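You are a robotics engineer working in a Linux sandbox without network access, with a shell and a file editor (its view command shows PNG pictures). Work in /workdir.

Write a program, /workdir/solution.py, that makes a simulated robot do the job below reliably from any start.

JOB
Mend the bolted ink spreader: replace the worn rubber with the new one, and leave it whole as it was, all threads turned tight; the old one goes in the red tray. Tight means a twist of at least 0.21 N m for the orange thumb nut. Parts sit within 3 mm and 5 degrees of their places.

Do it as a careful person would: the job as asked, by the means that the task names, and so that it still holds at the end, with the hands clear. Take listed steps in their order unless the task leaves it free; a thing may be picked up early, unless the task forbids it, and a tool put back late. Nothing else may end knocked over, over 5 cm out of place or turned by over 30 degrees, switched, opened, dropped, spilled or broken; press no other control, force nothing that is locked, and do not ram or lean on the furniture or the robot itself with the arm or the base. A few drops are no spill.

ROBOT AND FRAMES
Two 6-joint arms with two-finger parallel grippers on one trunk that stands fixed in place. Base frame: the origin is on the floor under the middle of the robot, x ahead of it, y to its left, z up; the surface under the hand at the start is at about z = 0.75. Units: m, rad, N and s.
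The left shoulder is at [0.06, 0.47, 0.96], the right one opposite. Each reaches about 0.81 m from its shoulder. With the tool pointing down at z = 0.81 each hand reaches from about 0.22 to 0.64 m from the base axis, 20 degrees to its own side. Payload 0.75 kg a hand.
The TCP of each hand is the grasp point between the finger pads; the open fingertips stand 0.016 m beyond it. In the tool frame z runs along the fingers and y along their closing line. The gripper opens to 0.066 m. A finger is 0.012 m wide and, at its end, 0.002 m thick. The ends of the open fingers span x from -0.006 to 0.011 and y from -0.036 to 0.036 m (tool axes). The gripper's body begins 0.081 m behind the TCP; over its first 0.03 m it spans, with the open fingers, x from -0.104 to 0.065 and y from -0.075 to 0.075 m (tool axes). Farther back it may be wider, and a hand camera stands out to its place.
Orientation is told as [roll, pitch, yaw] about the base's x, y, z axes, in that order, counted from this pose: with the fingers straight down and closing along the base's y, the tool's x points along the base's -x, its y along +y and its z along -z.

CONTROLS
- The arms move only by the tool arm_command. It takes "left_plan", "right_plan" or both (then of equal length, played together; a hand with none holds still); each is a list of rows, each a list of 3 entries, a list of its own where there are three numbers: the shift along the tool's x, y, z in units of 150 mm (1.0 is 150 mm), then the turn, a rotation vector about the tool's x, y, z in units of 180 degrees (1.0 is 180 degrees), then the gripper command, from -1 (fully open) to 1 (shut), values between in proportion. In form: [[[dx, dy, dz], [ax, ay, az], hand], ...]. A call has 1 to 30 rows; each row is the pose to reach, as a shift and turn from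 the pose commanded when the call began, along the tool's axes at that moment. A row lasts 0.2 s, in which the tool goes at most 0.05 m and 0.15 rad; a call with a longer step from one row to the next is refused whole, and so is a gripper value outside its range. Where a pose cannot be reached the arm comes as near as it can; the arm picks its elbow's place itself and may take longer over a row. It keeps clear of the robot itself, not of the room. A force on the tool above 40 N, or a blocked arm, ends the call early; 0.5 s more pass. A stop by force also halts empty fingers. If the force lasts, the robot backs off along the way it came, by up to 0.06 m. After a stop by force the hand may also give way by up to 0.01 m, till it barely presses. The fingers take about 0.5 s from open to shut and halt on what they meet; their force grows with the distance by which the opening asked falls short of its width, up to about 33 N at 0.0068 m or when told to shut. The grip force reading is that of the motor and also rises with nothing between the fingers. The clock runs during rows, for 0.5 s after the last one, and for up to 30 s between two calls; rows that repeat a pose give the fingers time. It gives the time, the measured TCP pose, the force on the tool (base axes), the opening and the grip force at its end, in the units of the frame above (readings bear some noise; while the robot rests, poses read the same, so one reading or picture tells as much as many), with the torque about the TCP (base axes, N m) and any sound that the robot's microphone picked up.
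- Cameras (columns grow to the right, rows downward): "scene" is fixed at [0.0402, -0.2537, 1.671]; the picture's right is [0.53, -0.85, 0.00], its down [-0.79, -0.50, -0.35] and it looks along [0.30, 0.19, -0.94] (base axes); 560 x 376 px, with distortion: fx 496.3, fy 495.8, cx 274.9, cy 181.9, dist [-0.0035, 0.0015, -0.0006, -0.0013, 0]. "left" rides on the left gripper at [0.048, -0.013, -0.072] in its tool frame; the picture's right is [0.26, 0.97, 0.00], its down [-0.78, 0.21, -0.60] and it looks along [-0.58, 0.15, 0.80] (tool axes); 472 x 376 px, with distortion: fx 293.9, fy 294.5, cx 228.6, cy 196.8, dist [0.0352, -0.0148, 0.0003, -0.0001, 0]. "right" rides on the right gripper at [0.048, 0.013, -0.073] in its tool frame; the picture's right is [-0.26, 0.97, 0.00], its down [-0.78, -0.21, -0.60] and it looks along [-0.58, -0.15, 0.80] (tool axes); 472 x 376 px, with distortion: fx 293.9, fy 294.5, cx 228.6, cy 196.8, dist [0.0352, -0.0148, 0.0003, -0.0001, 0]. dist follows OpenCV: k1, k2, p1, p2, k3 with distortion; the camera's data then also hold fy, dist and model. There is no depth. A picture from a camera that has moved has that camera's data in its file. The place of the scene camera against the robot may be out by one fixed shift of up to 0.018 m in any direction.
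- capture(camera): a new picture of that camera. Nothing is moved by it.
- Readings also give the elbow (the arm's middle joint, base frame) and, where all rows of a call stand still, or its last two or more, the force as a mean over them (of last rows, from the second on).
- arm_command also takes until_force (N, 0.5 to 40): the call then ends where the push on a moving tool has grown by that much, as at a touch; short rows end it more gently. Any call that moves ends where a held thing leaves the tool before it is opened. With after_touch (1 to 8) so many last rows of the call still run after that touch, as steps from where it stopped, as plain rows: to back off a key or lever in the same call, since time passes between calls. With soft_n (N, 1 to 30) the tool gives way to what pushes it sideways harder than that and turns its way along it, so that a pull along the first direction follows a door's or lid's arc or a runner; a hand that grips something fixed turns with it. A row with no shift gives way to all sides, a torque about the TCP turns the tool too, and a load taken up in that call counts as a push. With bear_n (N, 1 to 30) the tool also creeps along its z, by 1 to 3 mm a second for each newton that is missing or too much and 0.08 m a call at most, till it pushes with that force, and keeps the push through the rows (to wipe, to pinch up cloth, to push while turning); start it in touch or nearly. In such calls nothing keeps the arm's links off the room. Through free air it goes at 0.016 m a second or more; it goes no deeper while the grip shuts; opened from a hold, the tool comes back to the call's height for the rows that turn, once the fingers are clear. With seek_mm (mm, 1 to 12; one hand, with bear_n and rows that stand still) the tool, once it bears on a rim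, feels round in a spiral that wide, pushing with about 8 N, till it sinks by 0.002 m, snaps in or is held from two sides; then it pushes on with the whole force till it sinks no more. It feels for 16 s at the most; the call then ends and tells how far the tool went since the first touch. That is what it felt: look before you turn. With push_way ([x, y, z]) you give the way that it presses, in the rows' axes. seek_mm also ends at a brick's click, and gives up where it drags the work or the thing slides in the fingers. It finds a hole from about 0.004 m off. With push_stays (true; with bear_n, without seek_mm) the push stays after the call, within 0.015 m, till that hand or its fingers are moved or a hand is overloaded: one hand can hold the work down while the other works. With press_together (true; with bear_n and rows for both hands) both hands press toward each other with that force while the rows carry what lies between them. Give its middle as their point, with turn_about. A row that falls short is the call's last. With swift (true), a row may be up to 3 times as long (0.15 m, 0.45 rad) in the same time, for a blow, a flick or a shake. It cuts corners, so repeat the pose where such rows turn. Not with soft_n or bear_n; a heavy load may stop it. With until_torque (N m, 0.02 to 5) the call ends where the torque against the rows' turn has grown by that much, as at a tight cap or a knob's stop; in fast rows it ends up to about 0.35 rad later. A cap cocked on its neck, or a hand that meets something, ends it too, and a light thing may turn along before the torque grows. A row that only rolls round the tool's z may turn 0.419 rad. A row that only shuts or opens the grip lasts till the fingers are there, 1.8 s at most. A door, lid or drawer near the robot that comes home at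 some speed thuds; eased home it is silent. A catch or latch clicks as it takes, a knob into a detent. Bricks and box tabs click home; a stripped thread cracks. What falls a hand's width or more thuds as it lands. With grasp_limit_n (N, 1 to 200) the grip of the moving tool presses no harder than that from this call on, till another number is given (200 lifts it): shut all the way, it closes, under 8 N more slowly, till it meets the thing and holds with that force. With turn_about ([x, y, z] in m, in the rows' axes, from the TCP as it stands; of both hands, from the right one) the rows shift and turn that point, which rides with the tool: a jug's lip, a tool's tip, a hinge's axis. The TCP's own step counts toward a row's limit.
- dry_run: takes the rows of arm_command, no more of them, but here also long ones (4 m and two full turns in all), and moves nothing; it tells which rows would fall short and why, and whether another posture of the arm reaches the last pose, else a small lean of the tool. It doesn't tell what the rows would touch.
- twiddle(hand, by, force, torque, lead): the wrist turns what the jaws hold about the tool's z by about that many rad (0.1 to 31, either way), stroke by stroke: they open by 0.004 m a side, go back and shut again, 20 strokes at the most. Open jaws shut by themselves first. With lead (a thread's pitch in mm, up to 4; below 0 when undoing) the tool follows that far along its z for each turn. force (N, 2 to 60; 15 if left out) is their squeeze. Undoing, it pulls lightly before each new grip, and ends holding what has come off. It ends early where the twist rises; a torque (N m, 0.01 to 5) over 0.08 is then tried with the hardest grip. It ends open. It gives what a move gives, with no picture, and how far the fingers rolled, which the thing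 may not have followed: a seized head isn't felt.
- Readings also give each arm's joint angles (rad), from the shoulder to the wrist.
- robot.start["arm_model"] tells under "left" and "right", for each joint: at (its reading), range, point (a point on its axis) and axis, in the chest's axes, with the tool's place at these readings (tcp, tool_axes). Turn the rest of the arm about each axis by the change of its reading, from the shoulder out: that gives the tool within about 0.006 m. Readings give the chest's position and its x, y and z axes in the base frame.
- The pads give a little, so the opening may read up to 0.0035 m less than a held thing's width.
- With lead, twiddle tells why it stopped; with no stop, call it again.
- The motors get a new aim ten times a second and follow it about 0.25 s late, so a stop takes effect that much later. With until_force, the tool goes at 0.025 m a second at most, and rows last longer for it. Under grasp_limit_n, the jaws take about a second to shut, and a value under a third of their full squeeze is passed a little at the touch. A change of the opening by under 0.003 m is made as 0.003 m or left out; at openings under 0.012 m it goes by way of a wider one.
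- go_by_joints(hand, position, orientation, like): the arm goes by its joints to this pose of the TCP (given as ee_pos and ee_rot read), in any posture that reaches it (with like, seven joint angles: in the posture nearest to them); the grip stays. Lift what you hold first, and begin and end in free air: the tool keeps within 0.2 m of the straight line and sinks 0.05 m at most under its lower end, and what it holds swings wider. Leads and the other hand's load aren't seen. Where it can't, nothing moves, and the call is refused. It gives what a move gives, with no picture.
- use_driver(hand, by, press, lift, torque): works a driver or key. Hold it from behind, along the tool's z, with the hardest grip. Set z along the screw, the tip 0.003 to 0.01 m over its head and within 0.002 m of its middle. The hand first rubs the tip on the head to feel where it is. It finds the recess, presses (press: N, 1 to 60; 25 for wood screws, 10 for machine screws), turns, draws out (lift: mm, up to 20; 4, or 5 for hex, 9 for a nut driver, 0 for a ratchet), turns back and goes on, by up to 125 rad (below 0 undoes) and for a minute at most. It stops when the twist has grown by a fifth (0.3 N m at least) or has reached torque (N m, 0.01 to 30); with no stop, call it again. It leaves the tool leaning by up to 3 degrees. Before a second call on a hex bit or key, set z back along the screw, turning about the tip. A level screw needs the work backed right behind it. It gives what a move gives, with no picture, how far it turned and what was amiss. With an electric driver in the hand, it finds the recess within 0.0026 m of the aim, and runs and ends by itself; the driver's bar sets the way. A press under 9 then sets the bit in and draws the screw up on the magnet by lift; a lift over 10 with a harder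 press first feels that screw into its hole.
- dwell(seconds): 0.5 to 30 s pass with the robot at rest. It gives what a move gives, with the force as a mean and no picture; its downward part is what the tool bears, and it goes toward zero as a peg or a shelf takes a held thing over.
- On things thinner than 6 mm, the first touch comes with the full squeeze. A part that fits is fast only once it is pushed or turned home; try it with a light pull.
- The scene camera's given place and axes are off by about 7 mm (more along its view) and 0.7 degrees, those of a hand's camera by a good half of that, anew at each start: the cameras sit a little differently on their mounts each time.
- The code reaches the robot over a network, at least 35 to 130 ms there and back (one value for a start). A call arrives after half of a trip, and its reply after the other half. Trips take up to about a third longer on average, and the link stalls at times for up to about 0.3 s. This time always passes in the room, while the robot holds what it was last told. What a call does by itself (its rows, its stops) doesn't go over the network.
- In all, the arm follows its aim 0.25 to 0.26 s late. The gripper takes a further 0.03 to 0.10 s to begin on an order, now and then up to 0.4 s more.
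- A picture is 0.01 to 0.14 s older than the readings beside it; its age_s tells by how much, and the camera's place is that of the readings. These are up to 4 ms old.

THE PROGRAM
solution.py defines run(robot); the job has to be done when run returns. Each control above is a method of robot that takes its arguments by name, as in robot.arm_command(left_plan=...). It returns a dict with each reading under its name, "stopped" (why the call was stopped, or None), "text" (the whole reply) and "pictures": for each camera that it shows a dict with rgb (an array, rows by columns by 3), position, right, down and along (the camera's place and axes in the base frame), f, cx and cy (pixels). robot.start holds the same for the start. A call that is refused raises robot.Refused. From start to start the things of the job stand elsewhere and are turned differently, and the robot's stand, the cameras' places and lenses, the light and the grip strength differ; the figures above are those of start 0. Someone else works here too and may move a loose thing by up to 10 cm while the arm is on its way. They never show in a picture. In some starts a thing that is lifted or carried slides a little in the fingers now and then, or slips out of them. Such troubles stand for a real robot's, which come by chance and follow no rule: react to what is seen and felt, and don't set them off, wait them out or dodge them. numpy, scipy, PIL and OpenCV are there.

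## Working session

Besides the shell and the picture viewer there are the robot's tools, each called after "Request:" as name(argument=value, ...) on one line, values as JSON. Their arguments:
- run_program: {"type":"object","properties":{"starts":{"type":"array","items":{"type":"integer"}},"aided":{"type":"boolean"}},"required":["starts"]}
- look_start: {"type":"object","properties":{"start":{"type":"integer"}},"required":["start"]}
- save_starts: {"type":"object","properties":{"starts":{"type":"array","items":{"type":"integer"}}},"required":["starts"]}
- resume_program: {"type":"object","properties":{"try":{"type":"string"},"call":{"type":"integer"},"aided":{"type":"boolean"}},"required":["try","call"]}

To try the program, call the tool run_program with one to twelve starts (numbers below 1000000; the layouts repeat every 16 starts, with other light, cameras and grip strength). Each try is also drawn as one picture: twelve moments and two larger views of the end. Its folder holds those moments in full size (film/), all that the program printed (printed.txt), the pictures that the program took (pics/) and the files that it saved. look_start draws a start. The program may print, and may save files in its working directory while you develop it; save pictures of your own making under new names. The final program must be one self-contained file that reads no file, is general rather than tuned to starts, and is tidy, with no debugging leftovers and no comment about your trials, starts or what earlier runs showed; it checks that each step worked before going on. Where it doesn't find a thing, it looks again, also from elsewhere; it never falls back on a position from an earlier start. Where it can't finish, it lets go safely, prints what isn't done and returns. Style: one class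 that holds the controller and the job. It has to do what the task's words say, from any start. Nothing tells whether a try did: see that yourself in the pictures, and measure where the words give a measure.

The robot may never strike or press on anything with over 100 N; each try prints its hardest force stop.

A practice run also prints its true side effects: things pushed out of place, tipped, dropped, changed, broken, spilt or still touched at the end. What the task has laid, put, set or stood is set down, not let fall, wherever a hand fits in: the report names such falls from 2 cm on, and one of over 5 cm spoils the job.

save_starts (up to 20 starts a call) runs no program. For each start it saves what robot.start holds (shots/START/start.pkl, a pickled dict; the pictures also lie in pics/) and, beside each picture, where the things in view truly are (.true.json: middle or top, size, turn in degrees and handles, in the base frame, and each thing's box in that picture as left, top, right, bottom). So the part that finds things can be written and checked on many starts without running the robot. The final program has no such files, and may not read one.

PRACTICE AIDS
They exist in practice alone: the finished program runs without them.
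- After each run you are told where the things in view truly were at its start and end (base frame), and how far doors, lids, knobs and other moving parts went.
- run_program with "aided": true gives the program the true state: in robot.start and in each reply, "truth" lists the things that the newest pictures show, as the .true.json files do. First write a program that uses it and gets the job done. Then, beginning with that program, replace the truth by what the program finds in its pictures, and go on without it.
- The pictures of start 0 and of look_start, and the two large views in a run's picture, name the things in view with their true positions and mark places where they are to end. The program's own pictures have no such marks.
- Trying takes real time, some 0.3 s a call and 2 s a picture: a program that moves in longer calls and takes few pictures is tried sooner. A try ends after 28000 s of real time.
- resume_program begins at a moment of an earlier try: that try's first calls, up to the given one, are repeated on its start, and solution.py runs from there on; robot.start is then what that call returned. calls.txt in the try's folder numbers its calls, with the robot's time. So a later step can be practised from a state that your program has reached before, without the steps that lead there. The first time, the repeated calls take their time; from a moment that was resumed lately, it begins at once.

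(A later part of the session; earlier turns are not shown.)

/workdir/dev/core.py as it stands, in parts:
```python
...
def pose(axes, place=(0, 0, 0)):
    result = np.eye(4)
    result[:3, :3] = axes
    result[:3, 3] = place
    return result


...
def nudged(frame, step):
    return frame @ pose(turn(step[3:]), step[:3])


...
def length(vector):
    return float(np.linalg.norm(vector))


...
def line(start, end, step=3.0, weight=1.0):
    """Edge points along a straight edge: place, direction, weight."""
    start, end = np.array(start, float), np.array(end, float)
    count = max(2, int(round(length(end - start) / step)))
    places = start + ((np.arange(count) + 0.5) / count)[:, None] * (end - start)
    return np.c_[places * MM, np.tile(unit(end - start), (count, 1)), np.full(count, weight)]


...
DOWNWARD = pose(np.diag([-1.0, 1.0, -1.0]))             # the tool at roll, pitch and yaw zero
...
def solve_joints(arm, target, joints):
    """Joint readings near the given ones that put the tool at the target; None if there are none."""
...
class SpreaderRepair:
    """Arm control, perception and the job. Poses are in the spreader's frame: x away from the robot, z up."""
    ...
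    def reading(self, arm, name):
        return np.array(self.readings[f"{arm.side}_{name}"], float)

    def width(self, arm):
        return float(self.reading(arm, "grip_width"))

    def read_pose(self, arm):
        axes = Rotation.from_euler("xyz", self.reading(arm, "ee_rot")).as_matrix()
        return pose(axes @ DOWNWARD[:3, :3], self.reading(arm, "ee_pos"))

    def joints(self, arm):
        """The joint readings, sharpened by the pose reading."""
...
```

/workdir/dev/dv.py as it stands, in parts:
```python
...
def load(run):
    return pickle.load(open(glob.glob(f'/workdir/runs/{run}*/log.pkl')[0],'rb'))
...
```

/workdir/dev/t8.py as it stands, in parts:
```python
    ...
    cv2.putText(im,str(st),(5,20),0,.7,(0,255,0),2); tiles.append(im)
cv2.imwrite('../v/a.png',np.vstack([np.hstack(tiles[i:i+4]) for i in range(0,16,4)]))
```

View /workdir/runs/011_start6/film.png

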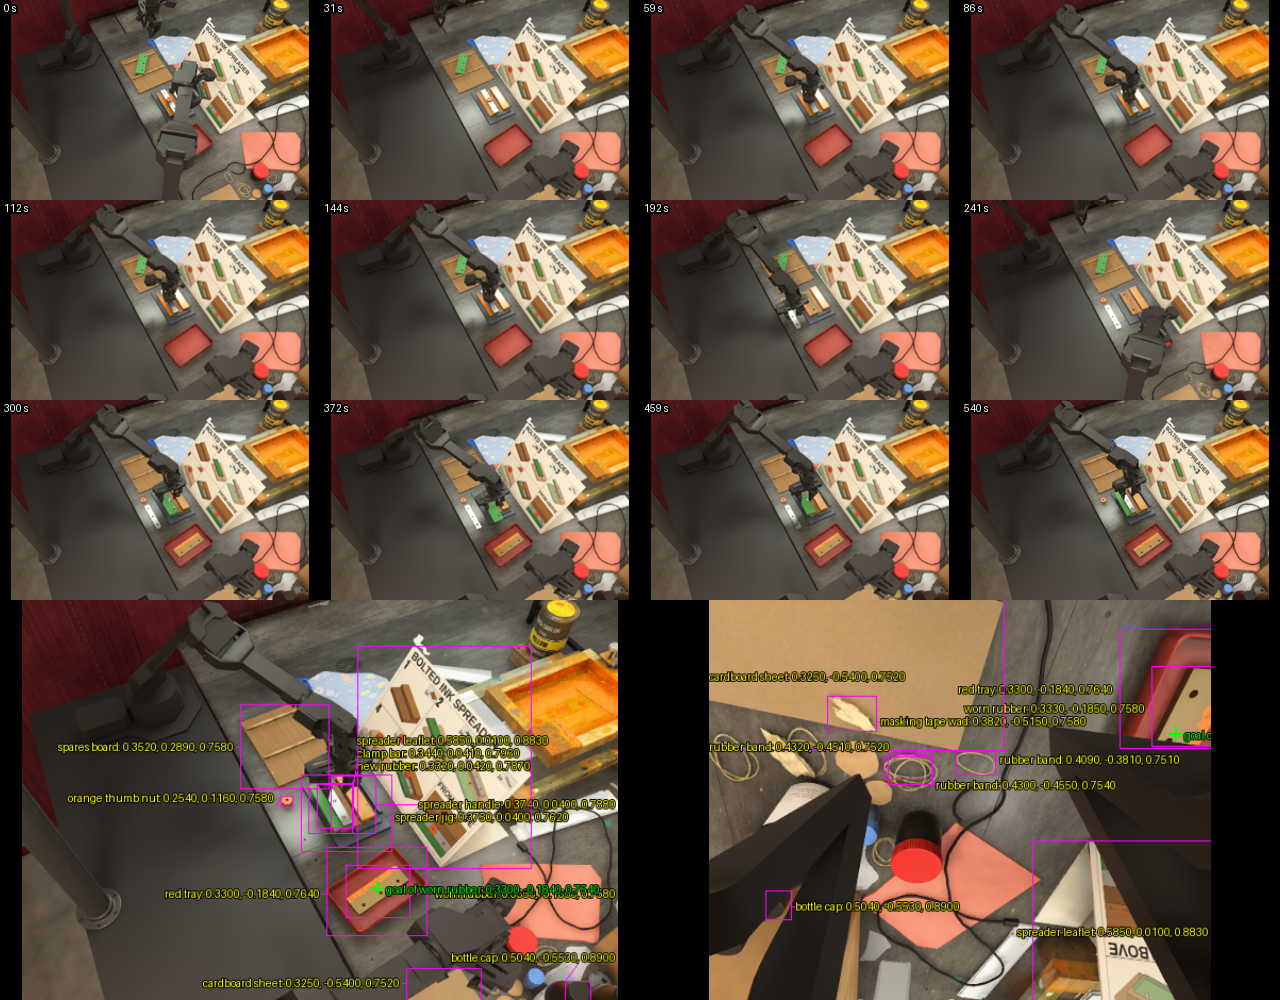

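```bash
cd /workdir; sed 's/array//g' runs/011_start6/dev.txt | cut -c1-170 | awk -F'[][ ]' '$2>=95 && $2<=206' | grep -v "settle x0"; sed 's/array//g' runs/011_start2/dev.txt | cut -c1-170 | awk -F'[][ ]' '($2>=143 && $2<=156) || $2>=171' | grep "move"
```

```text
[95 194s] move [-100.  -21.   86.] l [-1.49  2.85 -5.25 11.11  6.33 -2.72] q6 -2.76 F [-0.8  2.4 -2.4] M [-0.07 -0.06 -0.03] w 39.6 0.0
[96 194s]   sight clamp bar 0.97 0.65 1.00 [-99.23 -24.58   0.05] [-0.08 -0.44  0.07] err [ 0.73 -0.57  0.05] tilt 0
[96 194s] MARK bar
[98 205s] move [-45. 402. 239.] l [-1.03 -0.31 -2.46 -6.04  4.11  4.39] q6 0.36 F [-0.2  0.5 -1. ] M [ 0.04 -0.03  0.04] w 39.6 0.0
[99 209s] move [-104. -251.  175.] r [ -0.98  -3.89  -3.2  -16.82   0.09   1.25] q6 0.40 F [-0.7 -1.5 -1.7] M [ 0.09 -0.02 -0.01] w 66.0 0.0
[100 209s]   sight red tray 0.99 0.97 1.00 [ -25.23 -224.57   -4.36] [-0.45 -0.18  9.14] err [-0.28  0.53 -4.36] tilt 0
[100 209s] PLAN worn rubber -> red tray ('right', ([ 0. ,  3. , 17.5]), ([ 0.,  0., -1.]), ([-0., -1.,  0.]), -1.57)
[101 212s] move [-11.  -7.  87.] r [ 1.69  1.79  0.21 -5.66  0.02  0.37] q6 -0.53 F [-3.1 -5.   0.6] M [ 0.06  0.   -0.05] w 66.0 0.0
[102 212s]   sight worn rubber 0.84 0.71 1.00 [-11.21   1.02  25.16] [-0.07  0.07  0.09] err [0.8  0.03 0.66] tilt 0
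[104 218s] move [-11.   4.  57.] r [ 0.38  0.1   2.33  2.98 -0.99 -1.06] q6 -0.52 F [-4.6 -8.1  0.4] M [ 0.08 -0.06  0.02] w 62.1 0.1
[107 223s] settle x3 r [ 0.06 -0.47 -0.69 -0.87 -4.04 -0.9 ] q6 -0.52 F [ 2.8  4.9 -0.1] M [-0.1   0.01  0.  ] w 62.1 0.1
[108 224s] move [-11.   4.  43.] r [-0.16  1.47  2.63  0.77  2.88  0.85] q6 -0.52 F [-2.6 -6.2  0.2] M [ 0.1  -0.1   0.01] w 62.1 0.0
[111 228s] settle x3 r [-0.82 -0.96 -0.99 -3.76 -0.67  4.75] q6 -0.52 F [-2.  -1.9  1.6] M [ 0.15 -0.16  0.05] w 62.1 0.0
[112 228s]   sight worn rubber 0.72 0.58 1.00 [-11.12   1.1   25.1 ] [-0.03  0.06  0.1 ] err [0.89 1.1  0.6 ] tilt 0
[113 231s] shut r [-11.14   1.83  42.1 ] q6 -0.52 F [-3.4 -5.9  0.3] M [ 0.11 -0.07  0.01] w 43.7 33.2
[114 233s] move [-11.   2.  87.] r [ -2.36  -0.51  -9.18 -10.76   8.39   0.31] q6 -0.52 F [-0.1 -0.5 -2.4] M [ 0.11 -0.09 -0.01] w 43.7 33.1
[115 235s] move [-11.   2.  87.] r [ 2.4  -1.14  1.82 -2.01 -0.89 -1.67] q6 -0.52 F [-1.6 -2.6 -1.9] M [ 0.09 -0.04 -0.04] w 43.7 32.3
[116 235s]   held worn rubber 0.81 0.60 [ 1.56 -0.02 16.76] up [  0.29  -0.3  -57.3 ] err [ 0.29 -0.03 -0.37] tilt 0
[117 238s] move [ -84. -224.   85.] r [ 0.23  4.63  4.56 24.23 -7.81  5.01] q6 0.75 F [ 0.5  1.6 -1.8] M [ 0.12 -0.1   0.01] w 43.7 32.6
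[118 238s]   held worn rubber 0.88 0.65 [ 1.59 -0.06 16.85] up [  0.44  -0.08 -57.3 ] err [-0.97  2.38  0.3 ] tilt 1
[118 238s]   sight red tray 0.92 0.27 1.00 [ -22.66 -224.     -3.33] [-0.49 -0.01  9.13] err [ 2.33  1.12 -3.33] tilt 0
[119 241s] move [ -21. -223.   85.] r [-0.95 -4.53 -0.18 -1.78  6.25 -9.  ] q6 0.63 F [-0.9 -1.6 -1.7] M [ 0.11 -0.08 -0.03] w 43.7 33.0
[120 243s] move [ -21. -223.   30.] r [ 1.33  2.25  0.1   2.03 -0.91 -1.63] q6 0.63 F [-2.2 -0.8  0.1] M [ 0.08 -0.08  0.04] w 43.7 32.7
[121 244s] settle x1 r [ 0.66  1.29 -0.96  0.82 -2.07  2.48] q6 0.63 F [ 0.9  0.  -2.1] M [ 0.09 -0.03  0.  ] w 43.7 33.2
[122 246s] move [ -21. -223.   16.] r [ 0.65  0.4   4.85  4.13 -3.67  5.95] q6 0.63 F [-1.  -0.6 10. ] M [0.02 0.53 0.1 ] w 43.7 33.3
[124 251s] move [ -20. -223.   86.] r [-2.91 -2.49 -5.16 -8.23  8.94 -3.49] q6 0.63 F [-0.6 -0.2 -1.3] M [ 0.05 -0.07  0.01] w 61.6 0.1
[125 251s]   sight worn rubber 0.92 0.72 1.00 [ -22.27 -222.99    4.33] [ -0.    -0.04 -80.85] err [-0.27  2.01  0.83] tilt 0
[125 251s] MARK worn
[126 256s] move [ -56. -479.  239.] r [-0.99  2.02 -0.09 21.06 -3.31 -3.41] q6 -0.39 F [0.2 0.6 0. ] M [0.01 0.13 0.  ] w 61.6 0.1
[127 258s] move [-75. 322. 145.] l [-1.39 -0.58  1.23  8.87  4.79 -5.94] q6 0.02 F [ 0.6  0.3 -0.5] M [-0.03 -0.01  0.  ] w 39.6 0.2
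[128 258s]   sight new rubber 0.93 0.50 1.00 [-10.06 288.75  16.75] [ -0.27  -0.66 -33.9 ] err [1.9  0.79 0.25] tilt 0
[128 258s] PLAN new rubber -> spreader ('left', ([ 0. ,  3. , 17.5]), ([ 0.,  0., -1.]), ([-0., -1.,  0.]), 0.0)
[129 262s] move [-14. 283.  84.] l [-0.56  1.88 -2.    1.63  4.88  2.77] q6 -1.49 F [ 0.8 -0.1 -1.4] M [0.01 0.05 0.03] w 39.6 0.1
[130 262s]   sight new rubber 0.98 0.65 1.00 [-10.53 287.84  16.86] [  0.39   0.01 -33.76] err [ 1.47 -0.19  0.36] tilt 0
[132 266s] move [ -9. 290.  48.] l [ 0.87  1.54  1.9  -4.69 -4.13 -1.77] q6 -1.47 F [-0.3  1.4 -0.6] M [ 0.    0.   -0.01] w 61.6 0.2
[133 267s] move [ -9. 290.  34.] l [ 0.24 -1.84 -0.24  7.18 -0.86  0.37] q6 -1.50 F [-2.7  0.5  0.1] M [-0.03 -0.1   0.01] w 61.6 0.0
[136 272s] settle x3 l [-0.71  0.28 -1.11  0.16  1.1   0.94] q6 -1.48 F [-0.1 -1.  -0.1] M [-0.01  0.07  0.04] w 61.6 0.0
[137 272s]   sight new rubber 0.97 0.67 1.00 [-10.63 287.85  17.1 ] [  0.31  -0.12 -33.74] err [ 1.36 -0.17  0.6 ] tilt 0
[138 273s] shut l [ -9.45 290.45  33.18] q6 -1.48 F [ 1.8 -1.4  2.2] M [0.1  0.15 0.03] w 43.7 33.2
[139 276s] move [ -9. 290.  86.] l [-3.75  1.05 -0.1   2.12  6.46  0.04] q6 -1.48 F [-1.3  1.3 -1.7] M [-0.06 -0.08  0.01] w 43.7 32.7
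[140 276s]   held new rubber 0.97 0.61 [ 2.82 -0.01 16.31] up [  0.13   0.3  -57.3 ] err [ 2.17  0.26 -0.43] tilt 0
[141 280s] move [-41.  23.  84.] l [ 1.19  2.19 -4.86 16.62 -5.45  0.52] q6 -2.62 F [ 0.1  0.8 -0.3] M [0.02 0.01 0.02] w 43.7 32.9
[142 280s]   held new rubber 0.97 0.61 [ 2.81 -0.02 16.27] up [  0.04   0.4  -57.3 ] err [-0.43 -0.61 -0.21] tilt 1
[142 280s]   sight spreader 0.74 0.16 1.00 [-3.38  1.34  0.67] [1.35 1.23 0.07] err [ 2.33  1.6  -3.71] tilt 5
[143 282s] move [-13.   3.  81.] l [ 0.43  0.04 -0.14 -1.37  2.75 -4.01] q6 -2.58 F [-0.5  0.9 -0.6] M [-0.03 -0.06  0.02] w 43.7 33.1
[144 284s] move [-13.   3.  75.] l [ 0.41 -1.44  1.17 -2.86 -1.76  2.8 ] q6 -2.59 F [-1.6  2.1 -0.7] M [-0.06 -0.02  0.04] w 43.7 32.8
[145 285s] settle x1 l [-0.11 -0.4   0.17 -0.1   0.2   2.99] q6 -2.59 F [ 1.2 -1.4 -0.3] M [ 0.02  0.03 -0.01] w 43.7 33.1
[146 287s] move [-13.   3.  65.] l [-0.45  0.39 -0.67  2.16  1.69 -6.16] q6 -2.58 F [ 0.4  0.3 -0.4] M [0.11 0.04 0.01] w 43.7 33.6
[147 289s] move [-13.   3.  56.] l [-0.08  0.23  2.18 -1.09 -1.37  1.08] q6 -2.59 F [-1.3  1.3 -0.3] M [-0.12 -0.06  0.  ] w 43.7 33.5
[148 291s] move [-13.   3.  41.] l [ 1.83 -1.25  7.56 -9.56 -1.03 -1.62] q6 -2.58 F [-1.4  2.5 10.2] M [ 0.11  0.15 -0.02] w 43.7 33.3
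[150 294s] move [-11.   2.  87.] l [ -2.     4.1  -12.4   21.42  10.7   -0.87] q6 -2.58 F [-0.4 -0.3 -1.2] M [-0.06 -0.06 -0.02] w 61.6 0.1
[151 296s] move [-11.   2.  87.] l [ 0.17 -0.86  2.05 -5.21 -2.34  0.18] q6 -2.58 F [-1.3  2.1 -1.1] M [-0.04 -0.08 -0.02] w 61.6 0.0
[152 296s]   sight new rubber 0.88 0.60 1.00 [-12.45  -0.29  31.83] [ 0.23  4.19 -0.02] err [-0.12 -0.31  0.32] tilt 5
[152 296s] PLAN new rubber -> spreader ('left', ([ 0. ,  3. , 17.5]), ([ 0.,  0., -1.]), ([-0., -1.,  0.]), 0.0)
[153 297s] move [-11.  -7.  94.] l [ 0.99 -0.42  3.87 -5.91 -4.04  3.74] q6 -2.56 F [-3.   2.9 -1.4] M [-0.12 -0.02  0.01] w 61.6 0.1
[154 297s]   sight new rubber 0.87 0.65 1.00 [-12.61  -0.16  31.68] [ 0.13  4.52 -0.01] err [-0.25 -0.17  0.17] tilt 5
[156 300s] move [-10.   3.  63.] l [ 1.15 -0.38  1.97 -2.01 -0.44  1.52] q6 -2.53 F [0.1 0.1 0.8] M [0.08 0.09 0.  ] w 61.6 0.1
[157 302s] move [-11.   3.  49.] l [ 0.27  0.62 -1.1  -2.47 -0.74 -1.98] q6 -2.53 F [-1.5  2.9 -1. ] M [-0.12 -0.04 -0.02] w 61.6 0.1
[160 307s] settle x3 l [-0.33 -0.92  0.38 -2.84 -0.37 -0.79] q6 -2.53 F [-2.2  3.2 -0.4] M [-0.1  -0.03  0.01] w 61.6 0.0
[161 307s]   sight new rubber 0.84 0.58 1.00 [-12.5   -0.28  32.04] [ 0.16  4.43 -0.04] err [-0.15 -0.29  0.53] tilt 5
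[162 308s] shut l [-11.22   1.94  49.27] q6 -2.53 F [0.2 0.1 0.2] M [-0.04  0.02 -0.02] w 43.7 32.9
[163 310s] move [-11.   2.  89.] l [-2.48  2.12 -8.61 19.18  6.22 -2.16] q6 -2.54 F [ 3.  -3.2 -2. ] M [0.07 0.1  0.03] w 43.7 32.2
[164 312s] move [-11.   2.  89.] l [ 1.5  -0.44 -0.19 -3.16  4.29  7.84] q6 -2.54 F [ 3.3 -2.9 -1.7] M [0.04 0.09 0.02] w 43.7 33.1
[165 312s]   held new rubber 0.97 0.62 [ 2.07 -0.   17.65] up [  0.2    0.22 -57.3 ] err [ 0.2  -0.63 -0.1 ] tilt 5
[166 314s] move [47.  2. 88.] l [-0.56 -0.27  5.23 -8.88 -0.96 -1.72] q6 -2.49 F [-1.3  0.9 -0.4] M [0.01 0.03 0.  ] w 43.7 33.3
[167 314s]   held new rubber 0.98 0.62 [ 2.07 -0.02 17.66] up [  0.2   0.3 -57.3] err [ 0.72 -0.76 -0.13] tilt 2
[167 314s]   sight spreader NONE
[168 317s] move [-73. -38. 148.] l [-1.14 -0.05 -6.58 10.73 -6.4  -6.38] q6 -2.73 F [ 1.1 -2.8 -1.9] M [0.04 0.05 0.02] w 43.7 32.9
[169 317s]   held new rubber 0.98 0.62 [ 2.12  0.02 17.6 ] up [  0.26   0.11 -57.3 ] err [-0.83 -0.34  0.1 ] tilt 2
[169 317s]   sight spreader 0.94 0.37 1.00 [ -4.73 -44.16   0.21] [ 3.58 -0.98 -0.27] err [  0.69 -46.4   -3.03] tilt 5
[170 320s] move [ -61. -105.   90.] l [ 2.06 -2.41  6.78 -4.13 -1.84  3.47] q6 -2.77 F [-0.5  1.4 -0.3] M [-0.03 -0.03 -0.03] w 43.7 32.8
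[171 320s]   held new rubber 0.96 0.61 [ 2.17 -0.05 17.58] up [  0.21   0.48 -57.3 ] err [-1.11 -0.46  0.05] tilt 3
[171 320s]   sight spreader NONE
[172 324s] move [-61.  15.  90.] l [-0.01  1.3  -1.9  -1.76  1.28  2.3 ] q6 -2.69 F [ 1.8 -2.2 -1.8] M [-0.01  0.03 -0.04] w 43.7 33.2
[173 324s]   held new rubber 0.97 0.61 [ 2.06  0.   17.76] up [  0.29   0.16 -57.3 ] err [-0.29 -0.55  0.19] tilt 3
[173 324s]   sight spreader NONE
[174 328s] move [ 44. -45.  91.] l [ 2.09 -0.74  7.06 -8.63 -1.58  0.62] q6 -2.56 F [-5.6  7.6 -0.4] M [-0.1  -0.11 -0.02] w 43.7 33.1
[175 328s]   held new rubber 0.96 0.61 [ 2.04  0.02 17.82] up [  0.29   0.25 -57.3 ] err [-0.15 -0.78  0.27] tilt 3
[175 328s]   sight spreader NONE
[175 328s] TROUBLE the spreader is not seen
[176 332s] move [-76. -85. 151.] l [-2.2   0.36 -9.83 17.46  1.06 -5.6 ] q6 -2.78 F [ 0.4 -2.  -1.3] M [-0.02 -0.05  0.01] w 43.7 32.8
[177 332s]   held new rubber 0.99 0.62 [ 2.1   0.03 17.75] up [  0.32  -0.01 -57.3 ] err [-1.46 -0.41 -0.53] tilt 4
[177 332s]   sight spreader 0.56 0.24 1.00 [ -4.75 -42.38  -2.44] [ 4.19 -0.83  0.88] err [  0.78 -44.36  -5.77] tilt 5
[178 334s] move [-16. -43.  82.] l [ 1.89  1.39  0.23 -6.62  3.73  3.53] q6 -2.68 F [ 2.3 -5.  -1.7] M [ 0.1   0.09 -0.01] w 43.7 32.9
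[179 336s] move [-16. -43.  76.] l [-1.02 -1.27  4.69 -6.07 -2.02 -3.28] q6 -2.68 F [-2.4  4.  -0.5] M [-0.11 -0.02 -0.01] w 43.7 33.0
[187 347s] settle x8 l [ 0.07 -0.3   2.22 -0.73  0.44  2.05] q6 -2.69 F [-2.6  3.1 -2.2] M [-0.08 -0.05 -0.06] w 43.7 32.7
[188 349s] move [-16. -43.  66.] l [ 1.48 -1.88  7.28 -7.54 -7.75  6.81] q6 -2.69 F [-1.5  1.1  2.2] M [0.22 0.04 0.09] w 43.7 32.9
[188 349s] TROUBLE the new rubber does not go over the posts
[189 351s] move [-15. -45.  93.] l [ -1.97   2.63 -12.87  14.76  10.22  -7.19] q6 -2.68 F [ 3.4 -6.5 -1.4] M [ 0.1  -0.01  0.  ] w 43.7 32.8
[190 353s] move [-15. -45.  93.] l [ 0.36  0.69 -0.67  3.33  2.76 -2.83] q6 -2.69 F [ 3.  -5.6 -1.8] M [ 0.03 -0.02 -0.02] w 43.7 33.1
[191 355s] move [-76. -43. 151.] l [-1.51 -0.11  2.21 -6.92 -7.   -4.86] q6 -2.78 F [ 0.8 -1.6 -0.3] M [0.04 0.   0.03] w 43.7 33.0
[192 355s]   held new rubber 0.97 0.62 [ 2.    0.03 17.66] up [  1.84  -0.01 -57.27] err [-0.57  0.07  0.24] tilt 5
[192 355s]   sight spreader 0.84 0.41 1.00 [ -3.22 -45.06  -1.15] [ 4.04 -0.94  0.52] err [  1.24 -46.14  -4.42] tilt 5
[193 358s] move [-15. -46.  82.] l [ 1.54  0.73  5.38 -0.94 -1.88  9.42] q6 -2.68 F [-2.7  4.1 -1.2] M [-0.11 -0.06  0.  ] w 43.7 32.9
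[194 359s] move [-15. -46.  76.] l [-0.28 -1.2   0.86 -8.   -0.18 -5.17] q6 -2.66 F [-0.8  1.6 -0.9] M [-0.01 -0.05  0.02] w 43.7 33.2
[202 370s] settle x8 l [-0.69  0.69 -0.47  3.64  3.49  1.21] q6 -2.67 F [ 0.4 -1.4 -0.3] M [ 0.12 -0.01  0.02] w 43.7 32.9
[203 372s] move [-15. -46.  66.] l [ 0.35 -1.4   4.41 -5.41 -1.82 -2.73] q6 -2.67 F [-1.   2.4  0.4] M [ 0.13 -0.01  0.03] w 43.7 33.0
[203 372s] TROUBLE the new rubber does not go over the posts
[204 374s] move [-15. -47.  93.] l [ -0.89   1.36 -12.94  14.06   7.72  -0.17] q6 -2.67 F [ 2.9 -4.2 -1.5] M [-0.02 -0.04  0.01] w 43.7 32.8
[205 376s] move [-15. -47.  93.] l [-0.84  1.77 -0.03  1.21  0.83 -1.46] q6 -2.67 F [ 0.2 -0.1 -1.8] M [-0.12 -0.04  0.  ] w 43.7 32.4
[206 378s] move [-75. -86. 151.] l [ 1.19 -0.64  5.81 -7.91 -8.19 -3.25] q6 -2.79 F [-0.8  0.4 -1. ] M [-0.1  -0.01 -0.03] w 43.7 32.1
[144 296s] move [-12.   2.  82.] l [ 1.53 -0.47 -1.84 -2.58 -0.45  2.79] q6 -2.62 F [ 1.4 -2.9  0.4] M [0.08 0.08 0.01] w 43.7 32.8
[145 298s] move [-12.   2.  76.] l [-0.02 -0.79  2.75 -0.65 -0.09  2.13] q6 -2.62 F [-3.8  6.  -0.1] M [-0.07 -0.01 -0.02] w 43.7 33.2
[150 305s] move [-12.   2.  66.] l [ 0.67 -0.38 -0.84  0.1  -0.98  5.37] q6 -2.62 F [-0.3  1.5 -0.9] M [-0.01 -0.05 -0.03] w 43.7 32.9
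[151 307s] move [-12.   2.  58.] l [ 0.16  0.37  0.97  0.01 -0.71 -0.97] q6 -2.62 F [-0.1  0.8 -0.7] M [0.02 0.06 0.04] w 43.7 32.6
[152 309s] move [-12.   2.  42.] l [ 0.1   0.34  1.52 -1.82 -1.99 -2.84] q6 -2.62 F [-2.6  6.1  0.6] M [-0.12 -0.04 -0.01] w 43.7 33.0
[154 312s] move [-12.   2.  86.] l [-0.44  1.32 -8.36  7.22  3.16  0.17] q6 -2.62 F [ 3.1 -5.7 -1. ] M [0.04 0.06 0.  ] w 61.7 0.2
[155 314s] move [-12.   2.  86.] l [-1.    0.77  0.07  2.89  5.3   1.08] q6 -2.62 F [-3.3  2.4 -1.8] M [-0.06 -0.12 -0.03] w 61.7 0.1
[172 336s] move [-1.  2. 81.] l [-1.42 -0.14 -5.68  8.05  4.05 -2.85] q6 -2.61 F [-0.2  1.6 -2.2] M [-0.11 -0.04 -0.02] w 23.6 33.4
[173 337s] move [-1.  2. 75.] l [ 1.44 -0.54 -0.18 -3.56 -1.61  1.54] q6 -2.61 F [ 2.1 -3.6 -2.2] M [-0.03 -0.03  0.03] w 23.6 33.5
[182 350s] move [-1.  2. 65.] l [  0.73  -1.25   4.56 -10.97  -0.57   2.46] q6 -2.61 F [-3.   4.   4.1] M [-0.03 -0.07  0.  ] w 23.6 33.0
[183 352s] move [ 0.  1. 87.] l [ -1.64   3.93 -13.79  19.66   8.37  -0.65] q6 -2.61 F [-0.5  0.6 -2.9] M [-0.1  -0.03 -0.01] w 23.6 32.9
[184 354s] move [ 0.  1. 87.] l [ 0.57 -0.13  1.61  2.54 -0.44  0.41] q6 -2.61 F [-1.   1.4 -2.3] M [ 0.01 -0.07 -0.01] w 23.6 32.9
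[185 355s] move [44.  2. 85.] l [  1.43  -1.5    7.54 -10.75  -3.23   8.25] q6 -2.55 F [ 0.1 -0.2 -0.9] M [ 0.03  0.08 -0.02] w 23.6 32.6
[187 357s] move [-1.  2. 81.] l [ -1.18   1.14  -6.43   3.89   2.74 -10.68] q6 -2.61 F [ 1.8 -2.3 -1.4] M [ 0.   -0.08 -0.03] w 23.6 32.4
[188 359s] move [-1.  2. 75.] l [ 0.23 -0.43  4.05  0.24 -2.07  3.92] q6 -2.62 F [-3.2  4.5 -2. ] M [-0.1   0.    0.02] w 23.6 33.1
[195 369s] move [-1.  2. 65.] l [-0.9  -0.24 -0.2  -4.12  0.83  0.21] q6 -2.62 F [ 0.7 -0.3 -0.3] M [0.05 0.08 0.01] w 23.6 33.2
[196 371s] move [-1.  2. 57.] l [-0.75 -0.22 -0.92 -1.15  3.19  0.51] q6 -2.62 F [ 0.4 -1.2 -0.8] M [0.05 0.1  0.  ] w 23.6 33.4
[197 372s] move [-1.  2. 50.] l [-0.02 -0.13  1.81  3.83 -0.27 -2.32] q6 -2.62 F [-4.2  5.6 -0.5] M [-0.12 -0.03  0.01] w 23.6 32.9
[199 376s] move [-1.  2. 86.] l [-0.13  1.34 -7.5   5.99  1.17  3.31] q6 -2.62 F [-0.2 -0.1 -1.1] M [-0.14 -0.06  0.04] w 39.6 0.1
[200 377s] move [-1.  2. 86.] l [-0.29  0.35 -1.7   4.5   3.27  1.57] q6 -2.62 F [ 2.5 -3.8 -0.9] M [ 0.07 -0.01 -0.01] w 39.6 0.1
```

```bash
cd /workdir/dev; cat > play.py <<'E'
from dv import *
class R: pass
def track(run,start,side,rot0=True):
    r=R(); r.start=pickle.load(open(f'../shots/{start}/start.pkl','rb')); x=SpreaderRepair(r); a=x.arms[side]; a.base=np.eye(4)
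    C=x.read_pose(a)
    if rot0: C=pose(DOWNWARD[:3,:3],C[:3,3])
    qc=solve_joints(a,C,x.joints(a)); out=[]
    for n,c,k,rr in load(run):
        x.readings.update(rr)
        if c=='arm_command' and side+'_plan' in k:
            C0=C; tr=[]
            for row in k[side+'_plan']:
                C=nudged(C0,np.r_[np.array(row[0])*.15,np.array(row[1])*np.pi]); q=solve_joints(a,C,qc)
                if q is not None: qc=q
                tr.append(qc)
            out.append(SimpleNamespace(n=n,cmd=np.array(tr),q=x.joints(a),w=x.width(a),gf=float(x.reading(a,'grip_force')),F=x.reading(a,'contact_force'),C=C,T=x.read_pose(a),stopped=rr['stopped']))
    return a,out
if __name__=='__main__':
    a,o=track('011_start2',2,'left')
    last=None
    for c in o[:12]+o[50:]:
        print(c.n,len(c.cmd),'e',((c.cmd[-1]-c.q)*1000).round(1),'dq',None if last is None else ((c.q-last)*1000).round(0),'q',c.q[1:3],'%.0f'%c.gf); last=c.q
E
python3 play.py | cut -c1-170; python3 - <<'E'
import pickle
for n,c,k,r in pickle.load(open('/workdir/runs/011_start6/log.pkl','rb')):
    if c=='capture' and 100<n<145: print(n,[(t['name'][:10],t['centre'],t['yaw'],t['tilt']) for t in r['truth'] if t['name'] in('spreader handle','worn rubber')])
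E
```

```text
1 18 e [ -6.   -2.1  21.2   1.3 -21.8  -7.6] dq None q [-0.37  2.18] 0
9 18 e [  1.2 -19.1  15.4   1.3 -22.6   6. ] dq [  866.  1081. -1060.   -15.    14.   352.] q [0.71 1.11] 0
11 20 e [ -0.2 -21.9  22.1   1.8 -28.9   6.1] dq [  59.  160. -342.   68.  135. 1897.] q [0.87 0.77] 0
13 27 e [ -1.4 -29.8  29.6   2.2 -28.8   1. ] dq [  -73.     6.   -75.     3.    73. -2733.] q [0.88 0.7 ] 0
14 12 e [ -0.7 -34.8  34.8   2.6 -29.1  -1.7] dq [  -29.    11.   -51.    -0.    40. -1028.] q [0.89 0.65] 0
16 6 e [  2.2 -23.1   9.2   2.  -23.7   3.4] dq [  54.  -24.  292.   -2. -259.   52.] q [0.87 0.94] 0
18 6 e [ -1.1 -11.6  10.7   3.3 -23.2   2.3] dq [  5.  25.  12.  -1. -59.   3.] q [0.89 0.95] 0
19 3 e [ -1.  -11.6  10.8   4.4 -23.2   2.2] dq [-0. -0. -0. -1.  0.  0.] q [0.89 0.95] 0
20 3 e [ -1.5 -11.7  11.    3.7 -18.6  -5.5] dq [   0.   -0.   -0.    1.   -5. -910.] q [0.89 0.95] 0
21 4 e [ -0.7 -12.4   7.1   4.4 -19.8   2.7] dq [ -4.   7.  11.   1.   2. -11.] q [0.9  0.96] 0
22 4 e [ -0.8 -11.9  11.2   2.8 -25.7   6.6] dq [ 0.  0. -6.  3.  5.  2.] q [0.9  0.96] 0
23 3 e [ -1.  -12.2  11.9   3.2 -26.    1.4] dq [ 0.  0. -1. -0.  0.  5.] q [0.9  0.96] 33
63 8 e [  4.7  -7.    5.2   4.3 -18.2   4.6] dq [  99. -433.  703.   -7. -285. 5735.] q [0.47 1.66] 12
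65 4 e [  2.9  -3.    1.7   3.7 -22.4   1.5] dq [ 8. 13. -2.  2.  5.  9.] q [0.48 1.66] 13
66 7 e [  4.2  -3.8   5.    4.7 -19.9   7.8] dq [  -3.  117.   18.   -2. -143.   -9.] q [0.6  1.67] 13
67 4 e [  4.9  -5.7   1.8   1.8 -15.3   6. ] dq [ 0.  0.  8.  4. -3.  7.] q [0.6  1.68] 12
68 6 e [  3.6  -0.2  -0.2   2.3 -16.8   1.7] dq [  2.  21.   4.  -4. -28.   4.] q [0.62 1.69] 13
69 3 e [  2.4  -0.3  -0.3   3.7 -16.7  -2.8] dq [ 1.  0.  0. -1. -0.  5.] q [0.62 1.69] 0
70 8 e [  2.1 -15.6   4.1   4.6 -17.1  -0.4] dq [  -0. -125.  -31.   -1.  167.   -4.] q [0.49 1.66] 0
72 8 e [  1.1 -10.1   2.7   2.5 -16.6   0.2] dq [-104.  390. -793.   17.  394. -382.] q [0.88 0.86] 0
74 3 e [  0.6 -10.6   4.3   2.3 -17.1  -0.1] dq [ 0.  0. -2.  0.  0.  0.] q [0.88 0.86] 0
75 6 e [ -0.4  -9.4   3.5   3.3 -15.6   1.3] dq [  -1.    3.  113.  -23. -113.    1.] q [0.89 0.97] 0
76 6 e [ -0.7  -8.3   4.6   4.3 -17.8   0.7] dq [ -1.  18.  12.  -0. -28.   2.] q [0.9  0.99] 0
77 4 e [ -1.1  -7.9   5.8   5.3 -16.    0.1] dq [ 0.  0.  0. -0. -4.  0.] q [0.9  0.99] 0
78 4 e [ -0.6  -7.8   3.4   0.2 -14.9   1.6] dq [-1.  0.  4.  6. -0. -2.] q [0.9  0.99] 0
80 3 e [ -0.1  -7.6   2.7   0.3 -12.5   1.9] dq [-1. -0.  1. -0. -2. -0.] q [0.9  0.99] 33
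81 8 e [ -0.  -26.3   7.6   2.1 -20.    2.2] dq [ -0. -31. -36.  -2.  88.  -1.] q [0.87 0.96] 32
82 5 e [ -0.1 -24.3   7.5   0.6 -15.1   2.1] dq [  0. -20.   3.   3. -11.   0.] q [0.85 0.96] 33
84 7 e [ -3.5 -24.8  11.6   2.6 -20.6  -0.3] dq [185. -84. 171.  -3. -80. 186.] q [0.77 1.13] 33
86 4 e [  1.1 -21.    4.    5.2 -15.7   0.9] dq [-11.  -7.  14.  11. -11.  -9.] q [0.76 1.14] 33
87 7 e [  0.7  -5.2  -2.4   2.8 -12.1   2. ] dq [   5.   77.   30.    5. -118.    0.] q [0.84 1.17] 33
88 4 e [ -0.2  -6.1  -3.1   3.6 -13.    2.2] dq [ 0.  8.  5. -3. -2.  1.] q [0.85 1.18] 33
89 6 e [ -0.5  -0.6  -5.9   2.8 -15.5  -0.8] dq [ -1.  25.  -2.   1. -21.   3.] q [0.87 1.18] 33
90 3 e [ -0.5  -0.8  -5.2   3.3 -13.6  -0.9] dq [ 0.  0. -1. -1. -2.  0.] q [0.87 1.18] 0
91 8 e [  0.2 -19.8   2.4   4.1 -16.9   5.5] dq [ -1. -93. -39.  -1. 147.  -6.] q [0.78 1.14] 0
92 4 e [  1.  -21.6   6.    3.2 -18.5   3.1] dq [  0. -14.  -3.   2.   2.   9.] q [0.77 1.13] 0
94 27 e [  5.8  -3.3  18.2   4.1 -25.2   7.7] dq [ -510.  -911.  1004.    15.  -107. -1918.] q [-0.14  2.14] 0
95 18 e [ -3.   -0.9  13.5   1.1 -22.8   2.4] dq [ -545.  -225.    51.   -14.   196. -1238.] q [-0.37  2.19] 0
127 13 e [  5.3  -4.6  10.   -1.3 -28.1   8.3] dq [ 539.  349.   -2.  -10. -337.  545.] q [-0.02  2.19] 0
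129 11 e [  4.1   6.2  11.5   2.  -27.4   7.2] dq [  47.   35.  204. -105. -206. -732.] q [0.01 2.39] 0
131 3 e [  4.1   6.1  11.3   1.  -27.3   9.5] dq [ 0.  0.  0.  1. -0. -2.] q [0.01 2.39] 0
132 6 e [  6.6   7.8   4.3  -0.  -29.2   8.8] dq [  19.  150.    5.   -3. -132.   36.] q [0.16 2.39] 0
133 4 e [  7.    8.4   2.5  -2.  -28.   12.8] dq [ 1. -2. -1.  1. -3. -5.] q [0.16 2.39] 0
134 5 e [  7.    9.3   5.5  -2.1 -28.5  14.4] dq [ -2.  46.   2. -12. -53.  11.] q [0.21 2.4 ] 0
135 4 e [  8.5   9.1   7.6  -2.5 -31.2  15.1] dq [-1.  1.  1.  1.  2. -0.] q [0.21 2.4 ] 0
136 4 e [  7.8   9.    9.6  -3.5 -33.4  16.1] dq [ 2. -0.  0.  1.  0. -1.] q [0.21 2.4 ] 0
138 3 e [  4.4   9.5   8.7   2.2 -27.8   5.5] dq [ 3. -0.  1. -6. -6. 11.] q [0.21 2.4 ] 33
139 11 e [  0.6  10.2   1.5   3.1 -28.4   3. ] dq [   3. -200.  -32.   30.  238.  -38.] q [0.01 2.37] 33
141 27 e [  3.   -3.4  -1.8   2.4 -20.4   7.2] dq [ 269.  490. -924.   94.  394. 2642.] q [0.5  1.44] 33
142 8 e [ -0.8 -11.5   9.9   2.4 -26.9   4.4] dq [  36.  153. -306.   15.  135.  543.] q [0.65 1.14] 33
144 8 e [  1.3 -12.6   4.    2.3 -17.5   4. ] dq [ -33.  197. -140.    4.  -64.  -36.] q [0.85 1.  ] 33
145 4 e [  0.7 -11.1  10.8   2.  -25.1   1.2] dq [ 3.  1.  3. -1. -2.  2.] q [0.85 1.  ] 33
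146 4 e [  0.  -10.4   7.3   1.8 -23.9  -0.8] dq [ 0.  1.  8. -0. -6. -0.] q [0.85 1.01] 33
147 4 e [ -0.4 -10.9   7.8   2.6 -17.8  -2.8] dq [-0.  1. -1. -1. -8. -0.] q [0.85 1.01] 33
148 4 e [ -1.  -10.8   7.5   3.  -20.7  -0.1] dq [ 0. -0.  1.  0.  7. -5.] q [0.85 1.01] 33
149 4 e [ -0.4 -12.1   9.1   0.2 -22.5   3.2] dq [-1.  1. -2.  3.  1. -2.] q [0.85 1.01] 33
150 7 e [ -0.1 -14.9  11.7   1.1 -21.8  -1.9] dq [  0.  15.   7.  -3. -25.   9.] q [0.87 1.01] 33
151 6 e [  0.3 -11.7   8.8   1.8 -21.8  -0.8] dq [ -0.   6.  13.   0. -18.  -7.] q [0.87 1.02] 33
152 8 e [  0.5  -5.    1.2   2.6 -18.4   2. ] dq [  0.  21.  13.   0. -36.  -2.] q [0.89 1.04] 33
153 3 e [  0.5  -5.2   2.    3.  -18.5   1.9] dq [ 0.  0. -1. -0.  0.  0.] q [0.89 1.04] 0
154 6 e [  0.5 -19.6   0.6   3.8 -10.5   1.7] dq [ -0. -48. -28.  -1.  84.   2.] q [0.85 1.01] 0
155 4 e [  0.8 -19.3   0.2   0.6 -15.6   1.6] dq [ -0. -12.  -6.   4.  16.  -0.] q [0.83 1.  ] 0
157 7 e [  0.7 -18.5   7.2  -1.6 -17.2   8.1] dq [181. -28.  54. -30. -36. 194.] q [0.81 1.06] 0
159 3 e [  2.  -18.1   9.7  -1.8 -23.7   7.7] dq [-1. -0. -2.  0.  6.  0.] q [0.81 1.05] 0
160 7 e [  0.6  -9.    7.2   3.8 -20.    0.9] dq [  -2.   34.  117.   -9. -163.   10.] q [0.84 1.17] 0
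161 4 e [  2.   -6.7   1.    3.1 -19.5   2.3] dq [-2.  1. 11.  5. -1. -7.] q [0.84 1.18] 0
162 6 e [  2.7 -10.4   3.1   1.6 -15.7   2.1] dq [  0.  33.  -7.   2. -30.  -0.] q [0.87 1.18] 0
163 4 e [  1.8 -11.4   0.2   0.6 -11.    2.3] dq [ 1. -2.  4. -0. -0. -0.] q [0.87 1.18] 0
164 4 e [  1.1 -11.9  -2.9  -0.5 -11.3   1.8] dq [ 0. -2.  2. -0.  3.  1.] q [0.87 1.18] 0
165 4 e [  0.9 -12.6  -4.6  -1.7 -10.1   1.2] dq [-0. -0. -0.  0. -2.  0.] q [0.87 1.18] 0
167 3 e [  1.3 -12.5  -4.9  -0.5 -11.9   2.1] dq [-0. -0.  0. -1.  2. -1.] q [0.87 1.18] 33
168 12 e [  1.6 -19.9  -1.    1.6 -20.4   1.6] dq [  -0. -106.  -37.   -1.  155.   -2.] q [0.76 1.14] 33
170 8 e [  2.3 -18.2  13.5   4.3 -23.4   0.9] dq [-258.  226. -455.   31.  205. -272.] q [0.99 0.69] 33
172 7 e [  0.2 -26.6  10.7   3.1 -21.5   2.1] dq [  75. -107.  259.  -23. -126.   71.] q [0.88 0.95] 33
173 4 e [  2.  -28.8  14.3   2.7 -19.1   2.5] dq [ -4.  -3.   7.   1. -17.  -0.] q [0.88 0.96] 34
174 4 e [ -0.4 -29.5   9.    3.1 -15.8  -0.7] dq [ 4. -0.  7. -1.  0.  3.] q [0.88 0.96] 33
175 4 e [  0.8 -25.6   6.6   3.3 -20.6  -1.4] dq [-3. -5. -0. -0.  6. -2.] q [0.87 0.96] 33
176 4 e [  0.1 -23.4   5.8   2.  -16.8   2.8] dq [ 1. -0. -0.  2. -9. -5.] q [0.87 0.96] 33
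177 4 e [ -0.4 -21.3  16.5   1.7 -31.3  -0.7] dq [  0.  -0. -11.  -1.  16.   7.] q [0.87 0.95] 33
178 4 e [ -0.9 -17.4  10.8   2.5 -21.8  -3.5] dq [ -0.  -0.  11.  -1. -18.   1.] q [0.87 0.96] 33
179 4 e [ -1.2 -15.5   3.7   2.4 -20.8   1. ] dq [-0.  0.  7.  1.  2. -7.] q [0.87 0.97] 33
180 4 e [ -1.6 -14.   13.5   2.9 -29.6   3.7] dq [ -0.  -0. -14.  -0.   9.   0.] q [0.87 0.95] 33
181 4 e [ -1.8 -14.8  13.7   4.  -26.7   3.1] dq [-0.  4.  3. -1. -7.  3.] q [0.88 0.96] 33
182 7 e [  0.1  -5.6  11.8  -1.3 -24.3   3.9] dq [ -2.   5.  11.   7. -22.  -1.] q [0.88 0.97] 33
183 6 e [  0.2 -24.   -0.7   1.9 -14.6   3.7] dq [-0. -4. -3. -3. 29.  0.] q [0.88 0.97] 33
184 5 e [  0.3 -26.8  10.3   3.6 -24.7   2.9] dq [ -0. -15. -25.   2.  20.   1.] q [0.86 0.94] 33
185 5 e [  1.5 -24.4  30.    2.4 -35.9  -3.6] dq [ -66.  134. -274.   -0.  137.  -61.] q [1.   0.67] 33
187 7 e [  1.1 -22.4   5.2   0.2 -17.9   7.3] dq [  69. -122.  298.   -6. -159.   53.] q [0.88 0.96] 32
188 4 e [  0.4 -19.   12.5   2.1 -27.8   2.3] dq [  0.  -1. -14.  -2.   9.  15.] q [0.87 0.95] 33
189 4 e [  0.1 -16.3   8.5  -0.3 -20.9   0.4] dq [ -0.   1.   9.   4. -14.  -2.] q [0.88 0.96] 33
190 4 e [  0.9 -15.2  13.3  -1.8 -26.7   6.4] dq [-1.  0. -5. -0.  8. -8.] q [0.88 0.96] 33
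191 4 e [  1.5 -14.3  14.5  -3.2 -27.1   6.3] dq [-0.  1.  1.  0. -2.  4.] q [0.88 0.96] 33
192 4 e [  2.3 -13.1  11.7   2.5 -26.3   5.6] dq [-0. -0.  4. -7. -2.  1.] q [0.88 0.96] 33
193 4 e [  2.7 -13.   11.6   3.2 -26.9   5.6] dq [ 0.  0. -1.  3.  0. -0.] q [0.88 0.96] 34
194 4 e [  2.5 -13.6  14.    4.  -27.6   5.2] dq [ 1.  1. -3.  1.  0.  0.] q [0.88 0.96] 33
195 7 e [  2.   -8.8   4.3   1.1 -19.5   5.2] dq [  1.   9.  19.   4. -30.  -0.] q [0.89 0.98] 33
196 6 e [  1.9  -9.2   1.9  -2.4 -17.3   5.7] dq [ -0.  16.   0.   0. -13.  -0.] q [0.9  0.98] 33
197 5 e [  0.9  -9.4   8.5  -0.1 -26.9   6.5] dq [ 1. 10. -4. -6. -3. -0.] q [0.91 0.97] 33
198 3 e [  0.9 -10.2   9.2  -0.1 -26.8   6.5] dq [-0.  1. -1. -0. -0. -0.] q [0.91 0.97] 0
199 6 e [  1.3 -22.6   7.    2.  -18.    2.7] dq [ -0. -37. -24.  -2.  66.   3.] q [0.88 0.95] 0
200 4 e [  1.3 -28.2  11.9   1.5 -22.8   1.3] dq [  0.  -3. -13.   3.  17.  -2.] q [0.87 0.93] 0
102 [('worn rubbe', [0.343, 0.041, 0.779], -90.0, 0), ('spreader h', [0.385, 0.041, 0.783], -90.0, 0)]
112 [('worn rubbe', [0.343, 0.04, 0.779], -90.0, 0), ('spreader h', [0.385, 0.041, 0.783], -90.0, 0)]
116 [('worn rubbe', [0.346, 0.039, 0.827], -90.0, 0), ('spreader h', [0.381, 0.039, 0.787], -90.0, 5)]
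118 [('worn rubbe', [0.271, -0.182, 0.827], -171.0, 1), ('spreader h', [0.381, 0.039, 0.787], -90.0, 5)]
125 [('worn rubbe', [0.333, -0.185, 0.758], -171.0, 0), ('spreader h', [0.381, 0.039, 0.787], -90.0, 5)]
128 [('worn rubbe', [0.333, -0.185, 0.758], -171.0, 0)]
130 [('worn rubbe', [0.333, -0.185, 0.758], -171.0, 0)]
137 [('worn rubbe', [0.333, -0.185, 0.758], -171.0, 0)]
140 [('worn rubbe', [0.333, -0.185, 0.758], -171.0, 0)]
142 [('worn rubbe', [0.333, -0.185, 0.758], -171.0, 0), ('spreader h', [0.381, 0.039, 0.787], -90.0, 5)]
```

```bash
cd /workdir/dev; cat plot.py; cat > t19.py <<'E'
from play import *
W,H=470,230
rows=[]
for run,st,side in (('011_start2',2,'left'),('011_start6',6,'left'),('011_start6',6,'right'),('011_start2',2,'right')):
    a,o=track(run,st,side,rot0=False); ims=[]
    for j in (0,1,2,4):
        im=np.full((H,W,3),255,np.uint8); cv2.putText(im,f'{run} {side} j{j+1}',(5,14),0,.45,(0,0,0))
        for g in range(-50,51,10): cv2.line(im,(0,H//2-g*2),(W,H//2-g*2),(220,220,220) if g else (120,120,120))
        for p,c in zip(o,o[1:]):
            d=c.q[j]-p.q[j]
            if len(c.cmd)<4 or abs(d)<.008 or np.allclose(c.cmd[-1],c.cmd[-2]) or (c.cmd[-2][j]-c.cmd[-1][j])*d<=0: continue
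            e=(c.cmd[-2][j]-c.q[j])*1000; r=length(c.T[:2,3]-a.points[1][:2])
            cv2.circle(im,(int((r-.2)*1000),int(H//2-2*e)),3 if abs(d)<.08 else 5,(0,0,255) if d>0 else (255,0,0),-1 if c.gf>5 else 1)
        ims.append(im)
    rows.append(np.hstack(ims))
cv2.imwrite('../v/a.png',np.vstack(rows))
E
python3 t19.py
```

```text
import numpy as np, cv2
def plot(series,w=600,h=260,title='',pts=False):
    im=np.full((h,w,3),255,np.uint8); X=np.concatenate([s[0] for s in series]);Y=np.concatenate([s[1] for s in series])
    f=lambda x,y:np.c_[35+(np.asarray(x)-X.min())/(np.ptp(X)+1e-9)*(w-45),h-20-(np.asarray(y)-Y.min())/(np.ptp(Y)+1e-9)*(h-40)].astype(np.int32)
    cv2.polylines(im,[f([X.min(),X.max()],[0,0])],False,(180,180,180));cv2.polylines(im,[f([0,0],[Y.min(),Y.max()])],False,(180,180,180))
    for s,c in zip(series,[(200,0,0),(0,0,220),(0,150,0),(150,0,150),(0,150,200),(0,0,0)]):
        P=f(s[0],s[1])
        if not pts: cv2.polylines(im,[P],False,c,1,cv2.LINE_AA)
        for p in P: cv2.circle(im,tuple(map(int,p)),2,c,-1)
    for t,p in (('%.1f'%Y.max(),(0,24)),('%.1f'%Y.min(),(0,h-18)),('%.1f'%X.min(),(30,h-4)),('%.1f'%X.max(),(w-45,h-4)),(title,(w//2-40,12))): cv2.putText(im,t,p,0,.4,(0,0,0))
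    return im
```

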